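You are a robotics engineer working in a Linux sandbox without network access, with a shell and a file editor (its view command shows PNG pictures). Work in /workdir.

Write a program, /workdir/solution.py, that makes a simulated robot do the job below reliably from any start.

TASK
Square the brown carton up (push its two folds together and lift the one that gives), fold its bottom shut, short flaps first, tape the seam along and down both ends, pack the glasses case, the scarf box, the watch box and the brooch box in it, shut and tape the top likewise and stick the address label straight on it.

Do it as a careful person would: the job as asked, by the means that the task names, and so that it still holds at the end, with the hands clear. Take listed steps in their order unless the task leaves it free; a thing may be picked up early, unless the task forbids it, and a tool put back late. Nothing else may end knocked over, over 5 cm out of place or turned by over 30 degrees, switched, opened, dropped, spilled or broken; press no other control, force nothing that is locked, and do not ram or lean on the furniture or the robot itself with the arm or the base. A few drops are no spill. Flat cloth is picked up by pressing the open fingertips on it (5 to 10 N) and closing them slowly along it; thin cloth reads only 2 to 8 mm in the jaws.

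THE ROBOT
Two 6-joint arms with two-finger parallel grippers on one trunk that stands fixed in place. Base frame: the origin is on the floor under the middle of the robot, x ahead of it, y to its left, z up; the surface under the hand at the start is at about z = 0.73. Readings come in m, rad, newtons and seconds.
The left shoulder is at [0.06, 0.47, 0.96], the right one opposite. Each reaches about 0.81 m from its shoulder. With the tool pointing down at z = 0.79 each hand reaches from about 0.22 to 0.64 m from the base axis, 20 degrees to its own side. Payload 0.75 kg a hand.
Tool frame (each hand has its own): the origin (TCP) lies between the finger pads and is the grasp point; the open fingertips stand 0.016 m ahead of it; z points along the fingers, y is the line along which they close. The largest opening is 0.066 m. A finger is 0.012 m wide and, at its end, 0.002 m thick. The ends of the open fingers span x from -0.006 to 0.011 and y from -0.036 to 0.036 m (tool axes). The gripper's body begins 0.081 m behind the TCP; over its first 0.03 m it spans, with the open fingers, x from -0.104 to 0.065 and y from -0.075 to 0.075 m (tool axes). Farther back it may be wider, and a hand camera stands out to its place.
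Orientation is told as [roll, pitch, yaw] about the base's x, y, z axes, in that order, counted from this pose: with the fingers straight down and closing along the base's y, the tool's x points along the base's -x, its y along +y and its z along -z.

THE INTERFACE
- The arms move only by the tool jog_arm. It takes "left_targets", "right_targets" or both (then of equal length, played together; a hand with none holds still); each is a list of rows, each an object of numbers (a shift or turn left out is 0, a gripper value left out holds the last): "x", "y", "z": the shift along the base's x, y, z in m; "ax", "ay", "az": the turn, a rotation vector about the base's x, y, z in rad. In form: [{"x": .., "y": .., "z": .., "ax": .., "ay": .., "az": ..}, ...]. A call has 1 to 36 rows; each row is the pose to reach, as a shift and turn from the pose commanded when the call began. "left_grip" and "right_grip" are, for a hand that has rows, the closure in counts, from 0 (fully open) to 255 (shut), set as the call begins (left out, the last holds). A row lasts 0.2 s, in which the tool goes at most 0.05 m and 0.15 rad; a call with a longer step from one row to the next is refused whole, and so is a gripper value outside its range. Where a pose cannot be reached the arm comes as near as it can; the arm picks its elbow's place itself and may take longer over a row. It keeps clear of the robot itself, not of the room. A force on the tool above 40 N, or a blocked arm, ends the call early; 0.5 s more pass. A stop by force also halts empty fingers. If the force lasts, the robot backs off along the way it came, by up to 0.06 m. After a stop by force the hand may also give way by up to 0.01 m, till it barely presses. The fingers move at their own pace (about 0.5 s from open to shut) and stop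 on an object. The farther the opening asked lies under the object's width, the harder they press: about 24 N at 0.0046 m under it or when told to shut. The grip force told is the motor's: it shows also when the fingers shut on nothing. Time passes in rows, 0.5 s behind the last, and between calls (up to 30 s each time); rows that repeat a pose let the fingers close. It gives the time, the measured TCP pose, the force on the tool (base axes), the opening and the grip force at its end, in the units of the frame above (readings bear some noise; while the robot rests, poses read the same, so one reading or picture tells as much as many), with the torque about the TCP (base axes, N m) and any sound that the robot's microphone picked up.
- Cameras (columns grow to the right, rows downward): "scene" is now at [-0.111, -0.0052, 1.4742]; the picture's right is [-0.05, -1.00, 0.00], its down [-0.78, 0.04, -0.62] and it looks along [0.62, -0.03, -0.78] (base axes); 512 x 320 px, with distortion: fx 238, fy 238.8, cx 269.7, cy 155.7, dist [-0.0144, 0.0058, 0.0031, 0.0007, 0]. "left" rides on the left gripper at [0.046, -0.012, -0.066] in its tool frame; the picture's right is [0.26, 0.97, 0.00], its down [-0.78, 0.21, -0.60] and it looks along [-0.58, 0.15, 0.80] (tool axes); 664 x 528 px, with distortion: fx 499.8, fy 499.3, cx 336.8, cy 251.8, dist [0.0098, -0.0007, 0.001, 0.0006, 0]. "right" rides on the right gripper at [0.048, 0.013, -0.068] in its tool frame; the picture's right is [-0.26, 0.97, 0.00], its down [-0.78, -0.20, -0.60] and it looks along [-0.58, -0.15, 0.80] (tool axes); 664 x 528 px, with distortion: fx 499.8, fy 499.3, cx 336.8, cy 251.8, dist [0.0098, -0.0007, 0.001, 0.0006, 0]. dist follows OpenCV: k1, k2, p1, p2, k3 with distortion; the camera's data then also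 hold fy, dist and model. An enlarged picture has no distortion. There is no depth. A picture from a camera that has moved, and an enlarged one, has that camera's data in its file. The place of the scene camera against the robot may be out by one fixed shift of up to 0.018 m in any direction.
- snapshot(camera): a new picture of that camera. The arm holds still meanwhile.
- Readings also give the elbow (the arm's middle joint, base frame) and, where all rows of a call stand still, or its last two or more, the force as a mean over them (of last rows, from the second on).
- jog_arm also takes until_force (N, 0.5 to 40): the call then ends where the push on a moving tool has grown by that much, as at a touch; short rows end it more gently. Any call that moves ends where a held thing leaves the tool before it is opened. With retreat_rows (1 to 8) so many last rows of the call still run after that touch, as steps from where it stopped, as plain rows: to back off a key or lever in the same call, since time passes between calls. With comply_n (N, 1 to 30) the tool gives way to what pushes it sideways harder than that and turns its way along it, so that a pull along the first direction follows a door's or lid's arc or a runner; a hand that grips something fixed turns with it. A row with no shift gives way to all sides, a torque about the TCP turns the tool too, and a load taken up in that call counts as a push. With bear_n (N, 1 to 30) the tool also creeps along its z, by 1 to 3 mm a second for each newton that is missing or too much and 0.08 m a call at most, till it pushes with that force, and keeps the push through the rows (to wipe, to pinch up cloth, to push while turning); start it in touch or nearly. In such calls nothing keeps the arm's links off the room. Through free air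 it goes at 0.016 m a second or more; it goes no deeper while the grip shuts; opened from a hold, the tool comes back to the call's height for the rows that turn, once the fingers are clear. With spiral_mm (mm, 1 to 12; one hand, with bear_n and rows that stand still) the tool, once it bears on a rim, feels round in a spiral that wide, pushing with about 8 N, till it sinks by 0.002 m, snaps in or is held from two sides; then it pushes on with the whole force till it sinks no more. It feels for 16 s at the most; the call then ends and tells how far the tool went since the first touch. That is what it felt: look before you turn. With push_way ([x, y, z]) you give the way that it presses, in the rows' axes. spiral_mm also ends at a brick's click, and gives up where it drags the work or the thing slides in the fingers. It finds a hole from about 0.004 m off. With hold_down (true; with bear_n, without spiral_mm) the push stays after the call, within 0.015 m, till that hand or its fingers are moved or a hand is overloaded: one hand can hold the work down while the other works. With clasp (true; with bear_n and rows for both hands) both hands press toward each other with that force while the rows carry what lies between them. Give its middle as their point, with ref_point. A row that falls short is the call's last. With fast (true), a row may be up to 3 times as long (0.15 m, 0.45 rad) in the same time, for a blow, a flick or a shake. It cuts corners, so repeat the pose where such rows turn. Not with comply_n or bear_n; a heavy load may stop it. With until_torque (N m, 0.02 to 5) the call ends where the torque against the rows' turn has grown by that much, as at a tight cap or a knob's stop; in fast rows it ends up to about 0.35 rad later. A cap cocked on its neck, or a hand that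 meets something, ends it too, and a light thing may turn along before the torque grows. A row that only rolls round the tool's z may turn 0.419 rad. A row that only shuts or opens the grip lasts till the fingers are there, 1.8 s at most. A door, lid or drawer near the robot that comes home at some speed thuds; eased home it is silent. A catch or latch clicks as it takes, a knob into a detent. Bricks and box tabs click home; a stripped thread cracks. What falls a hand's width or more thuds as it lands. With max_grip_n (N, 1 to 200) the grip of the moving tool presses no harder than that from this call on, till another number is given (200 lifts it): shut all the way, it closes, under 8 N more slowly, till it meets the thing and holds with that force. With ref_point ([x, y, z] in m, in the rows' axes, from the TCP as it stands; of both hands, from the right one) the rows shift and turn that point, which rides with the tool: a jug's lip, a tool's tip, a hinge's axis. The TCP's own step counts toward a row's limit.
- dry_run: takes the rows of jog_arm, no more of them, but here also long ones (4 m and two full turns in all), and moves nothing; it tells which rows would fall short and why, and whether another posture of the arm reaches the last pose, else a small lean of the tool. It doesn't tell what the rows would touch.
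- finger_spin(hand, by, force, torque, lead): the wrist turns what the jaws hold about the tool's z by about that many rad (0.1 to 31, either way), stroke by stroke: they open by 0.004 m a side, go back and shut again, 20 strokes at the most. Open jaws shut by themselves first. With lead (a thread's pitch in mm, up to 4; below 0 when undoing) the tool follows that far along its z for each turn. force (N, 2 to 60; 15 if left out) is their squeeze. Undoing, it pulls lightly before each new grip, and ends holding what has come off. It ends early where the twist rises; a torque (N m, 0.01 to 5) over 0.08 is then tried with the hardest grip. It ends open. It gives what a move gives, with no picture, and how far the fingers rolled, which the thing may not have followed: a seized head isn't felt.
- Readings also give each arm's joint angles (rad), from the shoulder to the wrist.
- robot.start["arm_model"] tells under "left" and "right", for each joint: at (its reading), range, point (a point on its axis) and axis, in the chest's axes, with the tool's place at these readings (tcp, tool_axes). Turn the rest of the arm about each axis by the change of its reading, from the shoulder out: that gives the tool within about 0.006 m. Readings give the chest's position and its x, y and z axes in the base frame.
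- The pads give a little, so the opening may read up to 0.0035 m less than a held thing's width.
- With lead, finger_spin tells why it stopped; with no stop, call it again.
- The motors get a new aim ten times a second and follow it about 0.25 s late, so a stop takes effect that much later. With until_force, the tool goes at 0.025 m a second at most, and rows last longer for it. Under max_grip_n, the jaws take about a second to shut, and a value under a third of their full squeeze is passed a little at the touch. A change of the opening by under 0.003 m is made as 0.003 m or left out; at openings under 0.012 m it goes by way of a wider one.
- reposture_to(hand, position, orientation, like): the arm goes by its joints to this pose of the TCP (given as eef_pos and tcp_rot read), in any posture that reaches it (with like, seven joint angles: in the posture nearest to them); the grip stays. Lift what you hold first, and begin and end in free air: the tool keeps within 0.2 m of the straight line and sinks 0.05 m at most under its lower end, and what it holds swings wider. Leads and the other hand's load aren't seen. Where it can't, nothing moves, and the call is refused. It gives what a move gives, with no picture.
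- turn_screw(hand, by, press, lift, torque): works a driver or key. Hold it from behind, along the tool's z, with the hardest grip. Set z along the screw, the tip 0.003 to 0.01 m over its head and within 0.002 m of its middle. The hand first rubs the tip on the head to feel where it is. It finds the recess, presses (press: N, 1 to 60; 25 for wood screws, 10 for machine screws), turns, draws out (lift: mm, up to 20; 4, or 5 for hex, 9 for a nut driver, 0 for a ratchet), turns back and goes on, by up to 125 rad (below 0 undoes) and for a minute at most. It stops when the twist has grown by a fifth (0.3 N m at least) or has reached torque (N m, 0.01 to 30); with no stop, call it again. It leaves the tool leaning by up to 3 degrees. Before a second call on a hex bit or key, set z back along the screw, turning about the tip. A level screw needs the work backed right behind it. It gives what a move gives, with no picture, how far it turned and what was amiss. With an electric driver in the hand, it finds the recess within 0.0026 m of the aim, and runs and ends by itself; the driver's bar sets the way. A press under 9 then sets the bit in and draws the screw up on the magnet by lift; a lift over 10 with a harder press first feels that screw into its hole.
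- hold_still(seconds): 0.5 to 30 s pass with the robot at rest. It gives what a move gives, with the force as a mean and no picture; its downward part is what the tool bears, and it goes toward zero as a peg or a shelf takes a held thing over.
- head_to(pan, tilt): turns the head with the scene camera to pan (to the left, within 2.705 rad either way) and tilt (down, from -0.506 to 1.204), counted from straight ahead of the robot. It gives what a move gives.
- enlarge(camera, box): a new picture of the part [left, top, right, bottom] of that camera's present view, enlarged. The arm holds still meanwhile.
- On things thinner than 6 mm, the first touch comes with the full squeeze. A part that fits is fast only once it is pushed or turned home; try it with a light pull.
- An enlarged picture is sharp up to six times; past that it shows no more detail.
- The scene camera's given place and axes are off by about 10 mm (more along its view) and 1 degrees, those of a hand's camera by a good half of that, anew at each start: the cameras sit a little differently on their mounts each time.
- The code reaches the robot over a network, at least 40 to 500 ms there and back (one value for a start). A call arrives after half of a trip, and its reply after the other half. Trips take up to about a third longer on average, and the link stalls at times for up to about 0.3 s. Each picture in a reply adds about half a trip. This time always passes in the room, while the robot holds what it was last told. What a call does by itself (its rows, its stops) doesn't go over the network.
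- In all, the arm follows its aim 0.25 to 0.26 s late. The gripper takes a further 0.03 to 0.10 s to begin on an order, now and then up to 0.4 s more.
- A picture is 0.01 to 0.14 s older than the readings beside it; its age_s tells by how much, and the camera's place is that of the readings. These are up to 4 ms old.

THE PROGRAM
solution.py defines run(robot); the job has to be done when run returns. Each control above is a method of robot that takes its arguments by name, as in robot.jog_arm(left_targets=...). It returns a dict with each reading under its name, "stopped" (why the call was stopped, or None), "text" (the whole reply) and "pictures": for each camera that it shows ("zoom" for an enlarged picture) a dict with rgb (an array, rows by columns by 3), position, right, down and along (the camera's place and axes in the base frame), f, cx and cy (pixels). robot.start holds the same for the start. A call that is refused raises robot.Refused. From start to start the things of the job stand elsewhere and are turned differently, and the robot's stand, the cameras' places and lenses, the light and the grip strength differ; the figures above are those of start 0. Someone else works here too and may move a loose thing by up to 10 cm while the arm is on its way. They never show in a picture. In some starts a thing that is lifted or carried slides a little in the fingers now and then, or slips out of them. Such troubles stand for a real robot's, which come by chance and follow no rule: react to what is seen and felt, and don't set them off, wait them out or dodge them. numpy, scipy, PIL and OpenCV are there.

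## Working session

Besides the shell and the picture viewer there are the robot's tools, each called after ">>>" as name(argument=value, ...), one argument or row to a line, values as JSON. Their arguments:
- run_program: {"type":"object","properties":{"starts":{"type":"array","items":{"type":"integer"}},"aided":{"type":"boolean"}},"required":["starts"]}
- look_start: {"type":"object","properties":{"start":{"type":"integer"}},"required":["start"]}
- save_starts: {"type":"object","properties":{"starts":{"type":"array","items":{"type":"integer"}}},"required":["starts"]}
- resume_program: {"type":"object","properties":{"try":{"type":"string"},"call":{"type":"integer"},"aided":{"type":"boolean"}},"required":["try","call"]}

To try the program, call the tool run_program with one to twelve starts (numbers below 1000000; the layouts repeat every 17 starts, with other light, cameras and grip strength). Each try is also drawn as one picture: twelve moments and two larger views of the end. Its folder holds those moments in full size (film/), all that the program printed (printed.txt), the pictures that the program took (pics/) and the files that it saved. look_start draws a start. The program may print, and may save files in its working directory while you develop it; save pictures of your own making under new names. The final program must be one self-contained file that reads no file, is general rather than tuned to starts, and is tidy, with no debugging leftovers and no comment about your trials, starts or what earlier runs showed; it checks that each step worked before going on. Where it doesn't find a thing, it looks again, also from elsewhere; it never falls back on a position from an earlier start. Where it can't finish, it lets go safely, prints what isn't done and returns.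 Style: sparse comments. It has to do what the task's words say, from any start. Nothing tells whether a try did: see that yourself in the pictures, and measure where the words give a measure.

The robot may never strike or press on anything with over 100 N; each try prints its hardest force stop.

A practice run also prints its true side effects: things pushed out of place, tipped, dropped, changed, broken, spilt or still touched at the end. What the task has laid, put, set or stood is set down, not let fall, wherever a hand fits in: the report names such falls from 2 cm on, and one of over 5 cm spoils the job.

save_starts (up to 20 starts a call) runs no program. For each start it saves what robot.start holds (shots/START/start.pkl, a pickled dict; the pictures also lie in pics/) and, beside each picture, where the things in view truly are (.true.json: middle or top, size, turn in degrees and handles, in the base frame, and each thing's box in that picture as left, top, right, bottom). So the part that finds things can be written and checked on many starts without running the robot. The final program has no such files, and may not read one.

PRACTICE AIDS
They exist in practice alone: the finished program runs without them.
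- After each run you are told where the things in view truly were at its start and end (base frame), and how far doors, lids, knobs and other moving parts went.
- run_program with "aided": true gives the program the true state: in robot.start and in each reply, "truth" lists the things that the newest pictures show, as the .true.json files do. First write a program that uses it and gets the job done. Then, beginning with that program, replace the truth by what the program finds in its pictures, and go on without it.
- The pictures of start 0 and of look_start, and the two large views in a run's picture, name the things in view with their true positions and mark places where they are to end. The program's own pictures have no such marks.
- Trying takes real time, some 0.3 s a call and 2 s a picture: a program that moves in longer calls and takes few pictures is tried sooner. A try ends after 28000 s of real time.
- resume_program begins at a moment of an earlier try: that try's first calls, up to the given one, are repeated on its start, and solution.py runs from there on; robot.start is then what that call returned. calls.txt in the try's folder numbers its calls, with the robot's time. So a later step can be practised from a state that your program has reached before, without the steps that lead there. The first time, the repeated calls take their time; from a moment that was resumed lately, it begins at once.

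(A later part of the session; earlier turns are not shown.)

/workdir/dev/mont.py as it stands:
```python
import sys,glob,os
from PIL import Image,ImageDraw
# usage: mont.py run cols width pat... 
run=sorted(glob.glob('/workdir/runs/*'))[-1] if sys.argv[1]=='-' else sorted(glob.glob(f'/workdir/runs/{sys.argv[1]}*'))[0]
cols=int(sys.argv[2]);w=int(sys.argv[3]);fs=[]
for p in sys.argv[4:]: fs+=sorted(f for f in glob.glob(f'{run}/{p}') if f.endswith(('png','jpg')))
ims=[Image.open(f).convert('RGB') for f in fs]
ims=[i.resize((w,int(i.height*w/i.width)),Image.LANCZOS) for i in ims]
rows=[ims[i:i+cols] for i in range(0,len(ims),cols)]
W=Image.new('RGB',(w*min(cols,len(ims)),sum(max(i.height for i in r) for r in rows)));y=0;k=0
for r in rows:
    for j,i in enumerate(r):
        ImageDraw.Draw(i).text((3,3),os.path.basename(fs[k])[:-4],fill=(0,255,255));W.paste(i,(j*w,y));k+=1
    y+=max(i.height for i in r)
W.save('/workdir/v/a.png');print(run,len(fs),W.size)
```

```bash
cd /workdir; cat src/20_rig.py
```

```text
# Cameras

class View:
    """A picture with the place and axes (right, down, along) of its camera."""

    shares, weight = None, 1.0

    def __init__(self, picture):
        self.rgb = np.ascontiguousarray(picture["rgb"], np.uint8)
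        self.place = vec(picture["position"])
        u, _, v = np.linalg.svd(np.c_[picture["right"], picture["down"], picture["along"]])
        self.axes = u @ v
        self.focal = vec(picture["f"], picture.get("fy", picture["f"]))
        self.middle = vec(picture["cx"], picture["cy"])
        self.dist = vec(picture.get("dist", np.zeros(5)))

    def pixel(self, points):
        d = (np.asarray(points, float) - self.place) @ self.axes
        x, y = np.moveaxis(np.clip(d[..., :2] / np.maximum(d[..., 2:], 1e-3), -2, 2), -1, 0)
        k1, k2, p1, p2, k3 = self.dist
        r = x * x + y * y
        g = 1 + k1 * r + k2 * r ** 2 + k3 * r ** 3
        bent = [x * g + 2 * p1 * x * y + p2 * (r + 2 * x * x), y * g + 2 * p2 * x * y + p1 * (r + 2 * y * y)]
        return np.stack(bent, -1) * self.focal + self.middle

    def sees(self, points, margin=2):
        uv = self.pixel(points)
        return ((uv > margin) & (uv < vec(self.rgb.shape[1::-1]) - 1 - margin)).all(-1)

    def sample(self, grid, image=None):
        uv = self.pixel(grid).astype(np.float32)
        return cv2.remap(self.rgb if image is None else image, uv[..., 0], uv[..., 1], cv2.INTER_LINEAR)


def plane(origin, down, right, rows, cols):
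    return origin + np.arange(rows)[:, None, None] * down + np.arange(cols)[:, None] * right


# Motion

ROOM = {"table": block((0, 0), 0, 3, 3, TABLE), "platform": block((-0.81, 0), 0, 1, 1, 0.85),
        "mast": block((-1, 0), 0, 1, 0.25, 2),
        "left base": block((0.06, 0.47), 0, 0.06, 0.06, 0.98), "right base": block((0.06, -0.47), 0, 0.06, 0.06, 0.98)}
PARK = {"left": (vec(0.32, 0.5, 1.02), DOWN), "right": (vec(0.3, -0.64, 1.02), DOWN)}


class Rig:
    """Moves the arms in true coordinates and takes pictures with corrected cameras."""

    def __init__(self, robot):
        self.robot, self.now = robot, robot.start
        self.offset = {h: np.zeros(6) for h in HANDS}
        self.askew = {c: np.zeros(6) for c in HANDS + ("scene",)}
        self.sent = {h: self.reading(h) for h in HANDS}
        self.aim = dict(self.sent)
        self.trim = {h: np.zeros(6) for h in HANDS}
        self.drift = {h: np.zeros(6) for h in HANDS}
        self.weight = {h: (0.0, np.zeros(3)) for h in HANDS}
        self.unsure = set(HANDS)
        self.load = {h: () for h in HANDS}
        self.blocks = dict(ROOM, unseen=block((0, 0), 0, 3, 3, 0.82), back=block((1.66, 0), 0, 1, 3, 0.98))
        self.mount, self.overview, self.table_tint, self.things = {}, None, {}, {}
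        self.rise, self.edge, self.contrast, self.rips, self.gun, self.home = np.zeros(3), 0.2, 0.05, 0, None, None
        for h in HANDS:
            view, (p, R) = View(robot.start["pictures"][h]), self.reading(h)
            self.mount[h] = R.T @ (view.place - p), R.T @ view.axes

    def reading(self, hand):
        return vec(self.now[hand + "_eef_pos"]), Rotation.from_euler("xyz", self.now[hand + "_tcp_rot"]).as_matrix() @ DOWN

    def joints(self, hand):
        return np.delete(vec(self.now[hand + "_joint angles"]), 2) + self.offset[hand]

    def pose(self, hand):
        p, R = forward(hand, self.joints(hand))
        return p + self.rise, R

    def tip(self, hand):
        p, R = self.pose(hand)
        return p + 0.016 * R[:, 2]

    def width(self, hand):
        return self.now[hand + "_gripper_width"]

    def allowance(self, hand, q):
        """What the joints must be told beyond their aim, for their offsets, sag and friction."""
        lift = levers(hand, q, vec(-0.02, 0, -0.1))[:, 2]
        newtons, point = self.weight[hand]
        return (SAG * lift + newtons * levers(hand, q, point)[:, 2] / STIFFNESS + self.trim[hand] - self.offset[hand]
                + (FRICTION + LOAD_FRICTION * abs(lift)) * self.drift[hand])

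    def adopt(self, hand):
        """Takes the read pose as the commanded one."""
        self.sent[hand], self.aim[hand] = self.reading(hand), self.pose(hand)
        self.trim[hand], self.drift[hand] = np.zeros(6), np.zeros(6)

    def follow(self, ways, speed=0.03, swing=0.12, rest=0, grips=None, **options):
        """Leads the hands through equally long lists of poses."""
        def split(starts, ends, length, angle):
            n = 1 + int(max(max(norm(b[0] - a[0]) / length, norm(rotvec(b[1] @ a[1].T)) / angle) for a, b in zip(starts, ends)))
            return [[between(a, b, (i + 1) / n) for a, b in zip(starts, ends)] for i in range(n)]

        def told(hand, pose):
            q = inverse(hand, *pose)
            if slack(hand, pose) < -0.1:
                raise Failed(f"the {hand} hand cannot reach {pose[0].round(2)}")
            self.drift[hand] = np.clip(self.drift[hand] + (q - inverse(hand, *self.aim[hand])) / 0.003, -1, 1)
            self.aim[hand] = pose
            p, R = forward(hand, q + self.allowance(hand, q))
            return forward(hand, np.clip(inverse(hand, p - self.rise, R), np.minimum(LOWER, -UPPER), UPPER - 0.003))

        steps = [[self.sent[h] for h in ways]]
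        for poses in zip(*ways.values()):
            for step in split([self.aim[h] for h in ways], poses, speed, swing):
                steps += split(steps[-1], [told(h, pose) for h, pose in zip(ways, step)], 0.0495, 0.149)
        rows = dict(zip(ways, map(list, zip(*steps))))
        rows = {h: r[1:] + r[-1:] * rest for h, r in rows.items()}
        for h, opening in (grips or {}).items():
            options[h + "_grip"] = int(round(255 * (1 - np.clip(opening / 0.066, 0, 1))))
        while any(rows.values()):
            n = min(next((i for i, (_, R) in enumerate(r) if i == 36 or norm(rotvec(R @ self.sent[h][1].T)) > 2.8), len(r))
                    for h, r in rows.items())
            for h, r in rows.items():
                p0, R0 = self.sent[h]
                options[h + "_targets"] = [dict(zip(("x", "y", "z", "ax", "ay", "az"), np.r_[p - p0, rotvec(R @ R0.T)].tolist()))
                                           for p, R in r[:n]]
            self.now = self.robot.jog_arm(**options)
            self.rips += sum(line.count("rip") for line in self.now["text"].splitlines() if line.startswith("heard"))
            why = self.now["stopped"] or ("out of reach" if "out of reach" in self.now["text"] else None)
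            if why:
                for h in ways:
                    self.adopt(h)
                    self.unsure.add(h)
                    if "left the tool" in why and (len(ways) == 1 or h + " hand" in why):
                        self.load[h], self.weight[h] = (), (0.0, np.zeros(3))
                raise Failed(why)
            for h, r in rows.items():
                self.sent[h], rows[h] = r[n - 1], r[n:]

    def lead(self, steps, **options):
        self.follow({h: [step[h] for step in steps] for h in HANDS}, **options)

    def line(self, hand, *poses, grip=None, **options):
        self.follow({hand: poses}, grips=None if grip is None else {hand: grip}, **options)

    def shift(self, hand, by, **options):
        self.line(hand, (self.aim[hand][0] + by, self.aim[hand][1]), **options)

    def grip(self, hand, opening, rest=3, **options):
        self.line(hand, self.aim[hand], grip=opening, rest=rest, **options)
        return self.width(hand)

    def settle(self, *hands, within=0.002):
        """Takes out what is left between the aimed and the reached pose."""
        for _ in range(3):
            off = [h for h in hands if norm(self.aim[h][0] - self.pose(h)[0]) > within
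                   or norm(rotvec(self.aim[h][1] @ self.pose(h)[1].T)) > 12 * within]
            if not off:
                return
            for h in off:
                miss = inverse(h, *self.aim[h]) - inverse(h, *self.pose(h))
                self.trim[h] = np.clip(self.trim[h] + miss, -0.05, 0.05)
                self.drift[h] = np.clip(self.drift[h] + miss / 0.003, -1, 1)
            self.follow({h: [self.aim[h]] for h in off}, rest=1)

    def effort(self, ways):
        """The force with which hands push these ways, judged by how far they stay behind."""
        lag = sum((self.aim[h][0] - self.pose(h)[0]) @ way for h, way in ways.items())
        return lag / sum((pressing(h, self.aim[h], way, self.tip(h))[0] - self.aim[h][0]) @ way for h, way in ways.items())

    def resync(self, hand):
        """After a stop the commanded pose is not known exactly, so it is set anew."""
        told = self.reading(hand)
        try:
            self.now = self.robot.reposture_to(hand=hand, position=told[0].tolist(), orientation=list(self.now[hand + "_tcp_rot"]),
                                               like=list(self.now[hand + "_joint angles"]))
        except self.robot.Refused:
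            return
        self.adopt(hand)
        self.sent[hand] = told
        self.unsure.discard(hand)

    def route(self, hand, goal, beside):
        other = HANDS[1 - HANDS.index(hand)]
        still = balls(other, beside, self.load[other])
        start = inverse(hand, *self.aim[hand])

        def gaps(q):
            moving = balls(hand, q, self.load[hand])
            return np.minimum(gap_to_blocks(*moving, list(self.blocks.values())), gap_between(moving, still))

        ends, rng = gaps(vec(start, goal)) - 0.004, np.random.default_rng(0)
        if gap_between(balls(hand, goal, self.load[hand]), still)[0] < -0.01:
            return None
        up, least = vec(0, -0.25, 0, 0, 0, 0), np.maximum(LOWER + 0.12, (-3, -3, 0.65, -3, -3, -3))
        lifts = [[end + up * n for end, n in zip((start, goal), ns)] for ns in ((0, 0), (0, 1), (1, 0), (1, 1), (2, 1), (1, 2), (2, 2))]
        detours = [[np.clip(start + (goal - start) * t + up + rng.normal(0, spread, 6), least, UPPER - 0.12) for t in (0.25, 0.75)]
                   for spread in np.linspace(0.1, 0.9, 700)]
        detours.sort(key=lambda vias: np.linalg.norm(np.diff([start, *vias, goal], axis=0) * (2, 2, 2, 1, 1, 0.5), axis=1).sum())
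        for vias in lifts + detours:
            q = joint_line([start, *vias, goal], 0.035)
            need = np.minimum(np.minimum(ends[0] + 0.08 * abs(q - start).max(1), ends[1] + 0.08 * abs(q - goal).max(1)), 0.02)
            heights = forward(hand, q)[0][:, 2]
            if heights.max() < max(1.45, heights[0] + 0.05) and q[:, 1].min() > LOWER[1] and (gaps(q) > need).all():
                return q
        return None

    def travel(self, goals, pace=1.0, grips=None):
        """Brings hands to poses through free air, by their joints. An arm that falls short gets a new route."""
        try:
            self.take_routes(goals, pace, grips)
        except Failed as trouble:
            if "out of reach" not in str(trouble):
                raise
            self.take_routes(goals, pace, grips)

    def take_routes(self, goals, pace, grips):
        for h in self.unsure & set(goals):
            self.resync(h)
        for order in (list(goals), list(goals)[::-1])[:len(goals)]:
            at, routes = {h: inverse(h, *self.aim[h]) for h in HANDS}, {}
            for h in order:
                at[h] = inverse(h, *goals[h])
                routes[h] = self.route(h, at[h], at[HANDS[1 - HANDS.index(h)]])
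                self.trim[h] = np.zeros(6)
            if all(q is not None for q in routes.values()):
                break
        else:
            raise Failed("no free way for the " + " and ".join(goals) + " arm")
        n, timed = 1, {}
        for h, q in routes.items():
            p, R = forward(h, q)
            cost = np.max([np.linalg.norm(np.diff(p, axis=0), axis=1) / 0.04, abs(np.diff(q, axis=0)).max(1) / 0.17,
                           Rotation.from_matrix(R[1:] @ R[:-1].transpose(0, 2, 1)).magnitude() / 0.13], 0)
            timed[h] = np.r_[0, np.cumsum(cost + 1e-9)] / pace
            n = max(n, int(timed[h][-1]) + 1)
        rows = {h: np.c_[tuple(np.interp(np.linspace(0, t[-1], n + 1)[1:], t, c) for c in routes[h].T)] for h, t in timed.items()}
        together = len(rows) == 1 or gap_between(*[balls(h, rows[h], self.load[h]) for h in HANDS]).min() > 0.02
        for group in [list(rows)] if together else [[h] for h in rows]:
            self.follow({h: list(zip(*forward(h, rows[h]))) for h in group}, speed=0.05, swing=0.15, rest=1,
                        grips={h: g for h, g in (grips or {}).items() if h in group})

    def go(self, hand, pose, grip=None, pace=1.0):
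        self.travel({hand: pose}, pace, None if grip is None else {hand: grip})

    def park(self, *hands):
        away = {h: PARK[h] for h in hands if norm(self.aim[h][0] - PARK[h][0]) > 0.03}
        if away:
            self.travel(away)

    def withdraw(self, *hands):
        """Eases off, lets go and backs the hands away along their fingers and upward, as far as they easily can."""
        for h in hands:
            self.resync(h)
            self.load[h], self.weight[h] = (), (0.0, np.zeros(3))
        for h in hands:
            p, R = self.aim[h]
            away = max(((p - R[:, 2] * back + Z * up, R) for back, up in ((0.04, 0.05), (0.07, 0), (0, 0.06), (0.03, 0))),
                       key=lambda pose: min(slack(h, pose), 0.02))
            with contextlib.suppress(Failed):
                self.grip(h, min(self.width(h) + 0.012, FULL), max_grip_n=200)
                self.line(h, away, speed=0.015)
        self.park(*hands)

    def others(self, *names):
        return [b for name, b in self.blocks.items() if name not in names]

    def camera(self, name, given, offset=None, askew=None):
        """Where a camera truly is. Given is its told place and axes or, on a hand, the arm's read joints."""
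        e = self.askew[name] if askew is None else askew
        if name == "scene":
            return given[0] + e[:3] + self.rise, turn(e[3:]) @ given[1]
        p, R = forward(name, given + (self.offset[name] if offset is None else offset))
        return p + R @ (self.mount[name][0] + e[:3]) + self.rise, R @ turn(e[3:]) @ self.mount[name][1]

    def corrected(self, name, picture):
        view = View(picture)
        view.name, view.given = name, (view.place, view.axes)
        if name != "scene":
            R = view.axes @ self.mount[name][1].T
            view.given = inverse(name, view.place - R @ self.mount[name][0], R)
        view.place, view.axes = self.camera(name, view.given)
        return view

    def look(self, name):
        return self.corrected(name, self.robot.snapshot(camera=name)["pictures"][name])

    def zoom(self, point, times):
        """An enlarged picture of the scene camera round a point."""
        if self.overview is None:
            self.overview = self.look("scene")
        size = vec(self.overview.rgb.shape[1::-1])
        half = size / times / 2
        uv = np.clip(self.overview.pixel(point), half, size - 1 - half)
        reply = self.robot.enlarge(camera="scene", box=[int(v) for v in np.r_[uv - half, uv + half]])
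        return self.corrected("scene", reply["pictures"]["zoom"])

    def glances(self, point, times, free=()):
        """Ever wider pictures of a place, then with the free hands out of the way, then from these hands."""
        yield self.zoom(point, times)
        yield self.zoom(point, times * 0.65)
        if free:
            self.park(*free)
            yield self.zoom(point, times * 0.8)
            yield self.zoom(point, 1.8)
        for hand in free:
            view = self.peer(hand, point, [point + vec(dx, SIDE[hand] * dy, up) for dx, dy, up in
                                           ((0, 0.15, 0.33), (-0.1, 0.25, 0.3), (-0.15, 0, 0.3))])
            self.park(hand)
            if view:
                yield view

    def search(self, what, spot, point, times, free=()):
        for view in self.glances(point, times, free):
            found = spot(view)
            if found:
                return found
        raise Failed(f"the {what} is not seen as it should be")

    def peer(self, hand, target, places):
        """A picture of a point from the first of these camera places that the hand can take."""
        for place in places:
            poses = [(place - R @ self.mount[hand][0], R) for R in (facing(target - place, heading(a) + 0.01 * Z) @ self.mount[hand][1].T
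                                                                    for a in np.linspace(0, 2 * np.pi, 24, endpoint=False))]
            poses.sort(key=lambda pose: abs(inverse(hand, *pose)[5]) * 0.05 - min(slack(hand, pose), 0.25))
            for pose in poses[:12]:
                if slack(hand, pose) > 0.05 and gap_to_blocks(*balls(hand, inverse(hand, *pose)), list(self.blocks.values()))[0] > 0.02:
                    self.go(hand, pose)
                    return self.look(hand)
        return None
```

```bash
cd /workdir; cat src/45_things.py
```

```text
# The things of the job

LONG, SHORT, WALL, FLAP, BOARD = 0.24, 0.17, 0.101, 0.085, 0.0035
SIZES = {"glasses case": (0.145, 0.05, 0.036), "scarf box": (0.125, 0.052, 0.03),
         "watch box": (0.066, 0.054, 0.04), "brooch box": (0.05, 0.05, 0.028), "address label": (0.114, 0.076, 0.075)}
ITEMS = list(SIZES)[:4]
CARTON = "carton", "flaps"
FLAT, SQUARE = rad(2), rad(93)  # overbent walls come to rest a little past upright
CORNERS = vec([(a, b, c) for a in (-1, 1) for b in (-1, 1) for c in (-1, 1)])
RING = vec([heading(a) for a in np.arange(24) * np.pi / 12])


def rounded(half, radius):
    return np.vstack([CORNERS * (half - radius * cut) for cut in (*(1 - np.eye(3)), *(0.3 + 0.7 * np.eye(3)))])


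class Sleeve:
    """The carton lying on its front wall: that wall's middle, the bearing of its left fold and how far it is opened."""

    name = "carton"

    def __init__(self, middle, yaw, angle):
        self.middle, self.yaw, self.angle = vec(middle[0], middle[1], TABLE), yaw, angle
        self.left, self.axis = heading(yaw), heading(yaw - np.pi / 2)
        self.rise = SHORT * (Z * np.sin(angle) - self.left * np.cos(angle))
        self.centre = self.middle + self.rise / 2 + Z * BOARD

    def parts(self):
        low = [self.middle + self.left * s * (LONG / 2 + BOARD * np.sin(self.angle)) for s in (-1, 1)]
        return [prism(low + [p + self.rise + Z * 2 * BOARD for p in low], *[self.axis * s * (WALL / 2 + FLAP) for s in (-1, 1)])]

    def blocks(self):
        half = (LONG + abs(self.rise @ self.left)) / 2 + BOARD
        return dict.fromkeys(CARTON, block(self.centre, self.yaw, half, WALL / 2 + FLAP, TABLE + self.rise[2] + 2 * BOARD))

    def skin(self):
        """Points on its end walls and along its upper ridge."""
        return vec([self.middle + self.left * a * LONG / 2 + self.rise * t + self.axis * s * (WALL / 2 + FLAP) + Z * BOARD
                    for s in np.linspace(-1, 1, 10) for a, t in [(a, t) for a in (-1, 1) for t in (0, 0.2, 0.4, 0.7, 1)] + [(0, 0), (0, 1)]])


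class Box:
    """The carton standing with an end up: middle, bearing of its long side and height of its rim.

    Its flaps, ahead, left, behind and right, are bent inward by so many degrees."""

    name = "carton"

    def __init__(self, middle, yaw, rim, flaps=(0, 0, 0, 0)):
        self.middle, self.yaw, self.rim, self.flaps = vec(middle[0], middle[1], 0), yaw, rim, vec(flaps)
        self.along, self.across = heading(yaw), heading(yaw + np.pi / 2)

    def at(self, along, across, up=0.0):
        return self.middle + self.along * along + self.across * across + Z * (self.rim + up)

    def near_yaw(self, yaw):
        halves = int(round((yaw - self.yaw) / np.pi))
        return Box(self.middle, self.yaw + halves * np.pi, self.rim, np.roll(self.flaps, 2 * halves))

    def bent(self, short, long):
        return Box(self.middle, self.yaw, self.rim, (short, long, short, long))

    def folded(self, angles):
        return Box(self.middle, self.yaw, self.rim, [angles.get(k, a) for k, a in enumerate(self.flaps)])

    def parts(self):
        parts = [slab(self.middle, self.yaw, LONG + 2 * BOARD, SHORT + 2 * BOARD, TABLE, self.rim)]
        for k, a in enumerate(rad(self.flaps)):
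            out, side = heading(self.yaw + k * np.pi / 2), heading(self.yaw + (k + 1) * np.pi / 2)
            depth, width = ((LONG, SHORT), (SHORT, LONG))[k % 2]
            hinge = self.at(0, 0, 0.004 * (k % 2 - 1)) + out * depth / 2
            edge = prism([hinge + side * s * (width / 2 - 0.002) for s in (-1, 1)], 0, BOARD * (out * np.cos(a) + Z * np.sin(a)))
            parts.append(prism(edge, 0, FLAP * (Z * np.cos(a) - out * np.sin(a))))
        return parts

    def blocks(self):
        a = rad(self.flaps)
        tops, out = FLAP * np.cos(np.clip(a, -1, np.pi / 2)) + 0.005, FLAP * np.sin(np.clip(-a, 0, 1)) + 0.005
        return {"carton": block(self.middle, self.yaw, LONG / 2 + out[::2].max(), SHORT / 2 + 0.005, self.rim + tops.max()),
                "flaps": block(self.middle, self.yaw, LONG / 2 + 0.005, SHORT / 2 + out[1::2].max(), self.rim + tops[1::2].max())}


class Item:
    """A thing that lies on the table with its long side along yaw; for the label, on its feeder."""

    def __init__(self, name, middle, yaw, size=None):
        self.name, self.middle, self.yaw, self.size = name, vec(middle[0], middle[1], TABLE), yaw, size or SIZES[name]
        self.length, self.width, self.height = self.size
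        self.period = np.pi / 2 if self.length == self.width else np.pi

    def moved(self, middle, yaw):
        return Item(self.name, middle, yaw, self.size)

    def skin(self):
        spots = vec([(u * self.length / 2, v * self.width / 2, 0.01) for u in np.linspace(-1, 1, 9) for v in (-1, 0, 1)])
        return self.middle + spots @ rz(self.yaw).T

    def parts(self, grow=0.0):
        half = vec(self.length, self.width, self.height * (self.name in ITEMS)) / 2 + grow
        points = rounded(half, 0.012) if self.name == "glasses case" else CORNERS * half
        return [self.middle + Z * (self.height - half[2] + grow) + points @ rz(self.yaw).T]

    def block(self, grow=0.0):
        return block(self.middle, self.yaw, self.length / 2 + grow, self.width / 2 + grow, TABLE + self.height + grow)

    def blocks(self):
        if self.name in ITEMS:
            return {self.name: self.block()}
        return {self.name: self.block(0.004), "feeder": block(self.middle + heading(self.yaw) * 0.026, self.yaw, 0.06, 0.06, TABLE + self.height)}


# The tape gun's axes: u from handle to roller, v toward the roll, w along the roller; its origin is in the roller.

ROLLER = 0.0125
GUN_ROLL = prism(vec(-0.106, 0.061, 0) + 0.052 * RING, Z * 0.0245, -Z * 0.0245)
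GUN_ROLLER = prism(ROLLER * RING[::2], Z * 0.024, -Z * 0.024)
GUN_STRIP = np.vstack([GUN_ROLLER, prism([(-0.105, 0.009, 0)], Z * 0.024, -Z * 0.024)])
GUN_HUB = vec(-0.106, 0.061, 0.024) + 0.0365 * RING
GUN_CORE = vec(-0.106, 0.061, 0.024) + 0.046 * RING
GUN_HANDLE = vec(-0.231, 0.037, 0) + rounded(vec(0.064, 0.011, 0.016), 0.004)


class Gun:
    """The tape gun lying on its side plate or, flipped, with that plate up."""

    name = "tape gun"

    def __init__(self, middle, yaw, flipped=False):
        self.middle, self.yaw, self.flipped = vec(middle[0], middle[1], TABLE + 0.029 - 0.003 * flipped), yaw, flipped

    def at(self, points):
        return self.middle + (points - vec(-0.17, 0.045, 0)) @ (rz(self.yaw) @ rx(np.pi * self.flipped)).T

    def parts(self, *which):
        return [self.at(p) for p in which or (GUN_ROLL, GUN_HANDLE)]

    def blocks(self):
        return {name: block(self.at(vec(u, v, 0)), self.yaw + a * (-1) ** self.flipped, du, dv, TABLE + top) for name, u, v, a, du, dv, top in
                (("roll", -0.106, 0.061, 0, 0.053, 0.036, 0.058), ("roll's sides", -0.106, 0.061, 0, 0.036, 0.053, 0.058),
                 ("nose", -0.03, 0.022, -0.5, 0.05, 0.022, 0.058), ("handle", -0.231, 0.037, 0, 0.064, 0.012, 0.046))}


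def carton_evidence(rig, view):
    """In the sun the table takes on a tinge of card and card may be too bright for the camera's red. Neither tells much."""
    found, rgb = evidence(rig, view, ["carton"], ["table", "white"]), cv2.GaussianBlur(view.rgb, (0, 0), 1.5)
    (_, blue, light), bare, size = np.moveaxis(tint(rgb), -1, 0), view.shares["table"] ** 2, (int(view.focal[0] / 4),) * 2
    bright = light > cv2.blur(light * bare, size) / (cv2.blur(bare, size) + 1e-6) - 0.15
    tinged = bright & (cv2.GaussianBlur(card_mix(rig, view), (0, 0), 2) < 0.88 * rig.contrast)
    found[tinged] = np.minimum(found[tinged], 0)
    found[(rgb[..., 0] > 234) & (blue < rig.table_tint[view.name][1] - 0.06) & (found < 0.2)] = 0.2
    found[(rgb[..., 0] > 250) & (found < 0)] *= 0.15
    return found


def card_or_table(rig, view):
    return cv2.erode(sum(colour_shares(rig, view)[c] for c in ("carton", "table", "white")), np.ones((3, 3), np.uint8))


def slopes(image, blur):
    return np.dstack(np.gradient(cv2.GaussianBlur(image.astype(np.float32), (0, 0), blur)))


def card_edges(rig, view, found):
    """Evidence whose sum inside an outline tells how much of the outline lies on sharp edges that have the card inside."""
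    plain, steps = cv2.erode(card_or_table(rig, view), None) > 0.5, slopes(np.log(view.rgb.mean(2) + 20), 1.2)
    size = np.linalg.norm(steps, axis=2) + 1e-6
    rise = (slopes(np.clip(card_mix(rig, view) / rig.contrast, -0.3, 1.5) + 0.4 * found, 4) * steps).sum(2) / size
    inward = steps * (plain * np.clip(size / 0.02 - 1, 0, 1) * np.tanh(rise / 0.025) / size)[..., None]
    return -slopes(inward[..., 0], 2)[..., 0] - slopes(inward[..., 1], 2)[..., 1]


def spot_sleeve(rig, view, angles, demand=(0.84, 0.3)):
    """Fits the lying carton, flat, square or beginning at other angles, and takes the best fit.

    Its shadow can pass for a leaning wall, so another angle has to fit clearly better than square."""
    def build(x):
        return Sleeve(x, x[2], angle if angle in (FLAT, SQUARE) else max(x[3], FLAT))

    found, best, score = carton_evidence(rig, view), None, 0
    for angle in angles:
        for p in patches(view, found, TABLE + SHORT / 2 * np.sin(angle), 0.015)[:1]:
            sleeve = build(fit([(view, found, lambda x: build(x).parts())],
                               (p[0], p[1] + SHORT / 2 * np.cos(angle), np.pi / 2, angle), (0.02, 0.02, 0.25, 0.25), 26))
            match, seen = edge_match(view, found, sleeve.parts())
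            worth = match + 0.025 * (angle == SQUARE)
            if worth > score and match > demand[0] and seen > demand[1]:
                best, score = sleeve, worth + 0.01
        if score > 0.975:
            break
    return best


def lines_along(rig, view, ends):
    """For each pixel, from 0 to 1, how clearly a line runs through it the same way as between these two points."""
    steps = slopes(np.log(view.rgb.mean(2) + 20), 0.8) * (card_or_table(rig, view) > 0.3)[..., None]
    right, down = unit(np.diff(view.pixel(ends), axis=0)[0])
    return cv2.GaussianBlur(np.clip(abs(steps @ (right, -down)) / 0.03 - 0.3, 0, 1).astype(np.float32), (0, 0), 1.2)


def spread_angle(rig, view, box, side):
    """The angle of a long flap that leans outward, or None. Its edges tell, since its lit face may be as pale as the table."""
    angles = np.arange(-70, -25)
    hinge = box.at(0, side * SHORT / 2)
    tips = hinge + FLAP * (np.cos(rad(angles))[:, None] * Z - np.sin(rad(angles))[:, None] * side * box.across)
    end = box.along * (LONG / 2 - 0.002)
    long, far, near = [view.sample(np.linspace(a, b, 30, axis=1), lines_along(rig, view, [a[20], b[20]])).mean(1) for a, b in
                       ((tips - end, tips + end), (0 * tips + hinge + end, tips + end), (0 * tips + hinge - end, tips - end))]
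    worth = (2 * long + far + near) / 4
    spread_angle.last = worth.max(), long[worth.argmax()], far[worth.argmax()], near[worth.argmax()], angles[worth.argmax()]  #dev
    return angles[worth.argmax()] if worth.max() > 0.4 else None


def on_lines(rig, view, box):
    """Sets the shut carton on the lines of its lid, its seam and its near end, which shade and sun do not shift."""
    a, b, foot = -LONG / 2 - BOARD, SHORT / 2 + BOARD, TABLE - box.rim
    lines = [((a, y, BOARD), (-a, y, BOARD)) for y in (-b, 0, b)] + [((a, y, 0), (a, y, foot)) for y in (-b, b)] \
        + [((x, -b, z), (x, b, z)) for x, z in ((-a, BOARD), (a, 0), (a, foot))]
    moves = np.mgrid[-9:10, -12:13, -14:15].reshape(3, -1).T * (0.0015, 0.0015, 0.012)
    turns, worth = rz(box.near_yaw(0).yaw + moves[:, 2]).transpose(0, 2, 1), 0
    for ends in vec(lines):
        across = lines_along(rig, view, [box.near_yaw(0).at(*end) for end in ends])
        points = np.linspace(*ends, int(norm(ends[1] - ends[0]) / 0.005)) @ turns
        worth += view.sample(box.at(0, 0) + (moves * (1, 1, 0))[:, None] + points, across).sum(1)
    best = moves[worth.argmax()]
    return Box(box.middle + best, box.yaw + best[2], box.rim, box.flaps)


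def spot_box(rig, view, guess, free, demand=(0.84, 0.3)):
    """Fits the carton's place and the free flaps, first near the guess and then farther off.

    Until its first flaps are down it stands out of square, which is fitted too."""
    def build(x):
        flaps = guess.flaps.copy()
        flaps[free] = x[3:3 + len(free)]
        return Box(x, x[2], guess.rim, flaps)

    def shape(x):
        box = build(x)
        return [p + np.outer((p - box.middle) @ box.across, box.along) * x[-1] for p in box.parts()] if shear else box.parts()

    shear = [rad(4)] if guess.rim > LOW_RIM and guess.flaps.max() < 60 else []
    found, x = carton_evidence(rig, view), np.r_[guess.middle[:2], guess.yaw, guess.flaps[free], shear]
    sharp = found + 8 * card_edges(rig, view, found)
    for reach, layer in ((0.008, sharp), (0.03, found), (0.008, sharp)):
        spread = np.r_[reach, reach, reach * 6, [8] * len(free), [reach * 4] * len(shear)]
        x = fit([(view, layer, shape)], x, spread, 12 + 2 * len(x), stay=8)
        if min(edge_match(view, found, shape(x)) - vec(demand)) > 0:
            return on_lines(rig, view, build(x)) if view.name == "scene" and not free and guess.flaps.min() > 85 else build(x)
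    return None


def bleached(rig, view, name):
    """Where the sun is too bright for the camera, pink turns white and yellow turns pale."""
    rgb = cv2.GaussianBlur(view.rgb, (0, 0), 0.7)
    if name == "brooch box":
        return (rgb[..., 0] > 250) & (rgb[..., 1] < 248) & (view.shares["white"] > 0.6)
    return (name == "scarf box") & (rgb[..., 1] > 238) & (tint(rgb)[..., 1] < rig.table_tint[view.name][1] - 0.07)


def item_evidence(rig, view, name):
    """The item's colour, with the print on it filled in. The standing carton may hide some of it."""
    if name in ITEMS:
        found = evidence(rig, view, [name], ["table", "carton", "white"]) - 0.3 * evidence(rig, view, set(ITEMS) - {name}, [])
        found[bleached(rig, view, name)] = 0.7
        box = rig.things.get("carton")
        if isinstance(box, Box) and ((np.vstack(box.parts()) - view.place) @ view.axes[:, 2]).min() > 0.02:
            found[(outline(view, box.parts()) > 0) & (found < 0)] = 0
    else:
        bright = tint(view.rgb)[..., 2] > rig.table_tint[view.name][2] - 0.25
        found = np.where((evidence(rig, view, ["white"]) > 0) & bright, 1, -1).astype(np.float32)
    size = 2 * int(0.004 * view.focal[0] / (view.place[2] - TABLE)) + 3
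    own = (found > 0.3).astype(np.uint8)
    return np.where(cv2.morphologyEx(own, cv2.MORPH_CLOSE, np.ones((size, size), np.uint8)) > own, np.float32(1), found)


def fit_item(view, found, guess, reach=0.005, stay=0.0):
    """The item, how well it fits and how much of it is seen, and by how much its size seems off."""
    def shape(x):
        return guess.moved(x, x[2]).parts(x[3])

    x = fit([(view, found, shape)], (*guess.middle[:2], guess.yaw, 0), (reach, reach, 24 * reach, 0.001), stay=stay)
    return guess.moved(x, x[2]), likeness(view, found, shape(x)), abs(x[3]) * (1 if guess.name in ITEMS else 0.45)


def spot_item(rig, view, name):
    """Finds the best fit among the patches of the item's colour; failing a good one, also for the item on its side."""
    found, (length, width, height) = item_evidence(rig, view, name), SIZES[name]
    best, score = None, 0.8
    for size in [(length, width, height), (length, height, width)][:1 + (name in ITEMS)]:
        spots = patches(view, found, TABLE + size[2] * (0.7 if name in ITEMS else 1), length * width * 0.3)
        for p in [p for p in spots if p[0] < 0.69 or name not in ITEMS][:6]:
            guess = max((Item(name, p, a, size) for a in np.arange(-8, 8) * np.pi / 16),
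                        key=lambda i: (found * outline(view, i.parts())).sum())
            item, (alike, seen), misfit = fit_item(view, found, guess)
            middle = outline(view, [slab(item.middle, item.yaw, 0.02, 0.02, TABLE + size[2], TABLE + size[2])]) > 0
            solid = name != "glasses case" or (middle.any() and found[middle].mean() > 0.7)
            if solid and seen > 0.6 and misfit < 0.003 and alike - 20 * misfit > score:
                best, score = item.moved(item.middle, wrap(item.yaw, np.pi)), alike - 20 * misfit
        if score > 0.91:
            break
        score += 0.03
    return best


def spot_gun(rig, view, guess=None):
    """Fits the gun where it is guessed, or with its hub and handle on two red patches."""
    layers = [(view, evidence(rig, view, ["red", "tape"]), lambda x: Gun(x, x[2]).parts()),
              (view, evidence(rig, view, ["red"]), lambda x: Gun(x, x[2]).parts(GUN_HUB, GUN_HANDLE))]
    reds = patches(view, layers[1][1], TABLE + 0.045, 0.001)[:4]
    starts = [(*(a + b)[:2] / 2, bearing(a - b) - 0.19) for a in reds for b in reds if 0.08 < norm(a - b) < 0.17]
    for start in ([(*guess.middle[:2], guess.yaw)] if guess else []) + starts:
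        x = fit(layers, start, (0.006, 0.006, 0.06))
        if min(min(likeness(v, found, shape(x)) - vec(0.8, 0.3)) for v, found, shape in layers) > 0:
            return Gun(x, x[2])
    return None


def spot_flipped_gun(rig, view):
    """The grey plate hides most of the hub, so the search begins at the handle."""
    def worth(x):
        return sum((found * outline(view, shape(x))).sum() for _, found, shape in layers)

    red = cv2.morphologyEx(evidence(rig, view, ["red"], ["table", "carton", "tape"]), cv2.MORPH_CLOSE, np.ones((5, 5), np.uint8))
    layers = [(view, evidence(rig, view, ["red", "tape"], ["table"]), lambda x: Gun(x, x[2], True).parts()),
              (view, red, lambda x: Gun(x, x[2], True).parts(GUN_HUB * (1, 1, -1), GUN_HANDLE))]
    starts = [np.r_[(p + heading(a) * 0.07)[:2], a] for p in patches(view, red, TABLE + 0.03, 0.0012)[:4] for a in np.arange(32) * np.pi / 16]
    for start in sorted(starts, key=worth)[:-4:-1]:
        x = fit(layers, start, (0.008, 0.008, 0.1))
        scores = [likeness(view, red, Gun(x, x[2], True).parts(part)) for part in (GUN_HANDLE, GUN_HUB * (1, 1, -1))]
        print("flipped", x, vec(scores).ravel())  #dev
        if (vec(scores) > ((0.85, 0.4), (0.6, 0.08))).all():
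            return Gun(x, x[2], True)
    return None


def spot_clutter(rig, view, known):
    """Blocks round whatever else is on the table. What reaches the back in the picture is upright, and stands on its near edge."""
    rest = 1 - cv2.dilate(outline(view, known), np.ones((7, 7), np.uint8))
    bare = evidence(rig, view, ["table", "carton"]) > 0.2
    grid = plane(vec(rig.edge + 0.02, -0.56, TABLE + 0.008), X * 0.004, Y * 0.004, 145, 280)
    taken = (view.sample(grid, (rest * ~bare).astype(np.uint8)) > 0) & view.sees(grid)
    taken = cv2.morphologyEx(taken.astype(np.uint8), cv2.MORPH_OPEN, np.ones((3, 3), np.uint8))
    blocks = {}
    for k, contour in enumerate(cv2.findContours(taken, cv2.RETR_EXTERNAL, cv2.CHAIN_APPROX_NONE)[0]):
        rows = contour[:, 0, 1]
        tall = rows.max() == len(taken) - 1
        if tall:
            foot = contour[rows < rows.min() + 22]
            contour = np.vstack([foot, foot + np.int32((0, 30))])
        (col, row), (width, depth), angle = cv2.minAreaRect(contour)
        if width * depth > 60:
            blocks[f"clutter {k}"] = block(grid[0, 0] + 0.004 * vec(row, col, 0), -rad(angle), depth * 0.002, width * 0.002,
                                           TABLE + (0.26 if tall else 0.028))
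    return blocks


def keep(rig, thing):
    rig.blocks.update(thing.blocks())
    rig.things[thing.name] = thing
    return thing


def find_carton(rig, spot, point, times, free):
    """A carton that is out of square or half hidden fits less well, so each further look asks a little less."""
    demands = itertools.chain([(0.84, 0.3), (0.81, 0.3) if free else (0.74, 0.18), (0.78, 0.3)], itertools.repeat((0.74, 0.25)))
    return keep(rig, rig.search("carton", lambda view: spot(view, next(demands)), point, times, free))


def find_sleeve(rig, point, angles, free=()):
    return find_carton(rig, lambda view, demand: spot_sleeve(rig, view, angles, demand), point, 2.6, free)


def find_box(rig, guess, flaps=(), free=()):
    return find_carton(rig, lambda view, demand: spot_box(rig, view, guess, list(flaps), demand), guess.at(0, 0, -0.03), 2.4, free)


def find_item(rig, name, point=vec(0.43, 0.13, TABLE), free=()):
    rough = rig.search(name, lambda view: spot_item(rig, view, name), point, 3, free)
    return keep(rig, spot_item(rig, rig.zoom(rough.middle + Z * rough.height, 6), name) or rough)


def find_gun(rig, point=vec(0.45, -0.55, TABLE), free=()):
    return keep(rig, rig.search("tape gun", lambda view: spot_gun(rig, view), point, 3.2, free))


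def review_items(rig):
    """Brings the places of the items that still lie on the table up to date, as far as they are in view."""
    view = rig.zoom(vec(0.45, 0.1, TABLE), 2.8)
    for name in set(ITEMS) & set(rig.things):
        keep(rig, spot_item(rig, view, name) or rig.things[name])


def apart(a, b):
    """How far a thing's outline has moved."""
    return norm(a.middle - b.middle) + 0.08 * abs(wrap(a.yaw - b.yaw, np.pi))


def approach(thing, hover, find, within=0.006):
    """Brings the hands over a thing and looks again, until it is still where they are."""
    hover(thing)
    for _ in range(4):
        before, thing = thing, find(thing)
        hover(thing)
        if apart(before, thing) < within:
            return thing
    raise Failed("the thing does not stay where it is seen")


def take_stock(rig):
    """Calibrates the arms and cameras, and finds everything on the table."""
    views, spots = [], None
    for shift in (0, 0.12):
        views += survey(rig, shift)
        spots = calibrate(rig, views)
        if spots is not None:
            break
    else:
        raise Failed("the cameras do not agree on what they see")
    rig.table_tint = {name: table_tint([v for v in views if v.name == name]) for name in rig.askew}
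    view = rig.zoom(vec(0.45, -0.02, TABLE), 1.7)
    rig.contrast = card_contrast(rig, view)
    rig.edge = table_edge(rig, view)
    sleeve = find_sleeve(rig, vec(0.43, -0.22, TABLE), (FLAT, SQUARE), HANDS)
    things = [rig.search(name, lambda v: spot_item(rig, v, name), vec(0.45 if name in ITEMS else 0.68, 0.13, TABLE), 2.8, HANDS)
              for name in SIZES]
    logo = block(sleeve.middle - sleeve.left * SHORT, sleeve.yaw, 0.075, 0.03, TABLE + 0.0135)
    level(rig, views + [view], spots, [logo] + [t.block() for t in things])
    things = [keep(rig, t) for t in things] + [find_sleeve(rig, sleeve.centre, (FLAT, SQUARE), HANDS), find_gun(rig, free=HANDS)]
    feeder = rig.blocks["feeder"]
    known = [p for t in things for p in t.parts()] + things[-1].parts(GUN_STRIP) + [slab(feeder, feeder[2], 0.125, 0.125, TABLE, feeder[5])]
    rig.blocks.update(spot_clutter(rig, view, known))
    rig.blocks["back"] = block((rig.edge + 1.68, 0), 0, 1, 3, 2)
    del rig.blocks["unseen"]
```

```bash
cd /workdir; python dev/mont.py 149_start150 4 400 pics/27[45]_zoom.png pics/28[35]_zoom.png pics/299_zoom.png pics/30*.png pics/31*.png film/*1[01]*; cp v/a.png v/b.png; python dev/mont.py 149_start153 4 400 pics/267_zoom.png pics/269_right.png pics/27[01]_zoom.png pics/39[45]_zoom.png pics/40[37]_zoom.png pics/41*_zoom.png pics/42*_zoom.png pics/45[12]_zoom.png pics/46[357]_right.png pics/63[2456]*.png; ls runs/149_start150/film
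```

```text
/workdir/runs/149_start150 14 (1600, 1068)
/workdir/runs/149_start153 20 (1600, 1454)
00_0s.png
01_21s.png
02_52s.png
03_80s.png
04_108s.png
05_151s.png
06_192s.png
07_238s.png
08_307s.png
09_360s.png
10_445s.png
11_536s.png
```

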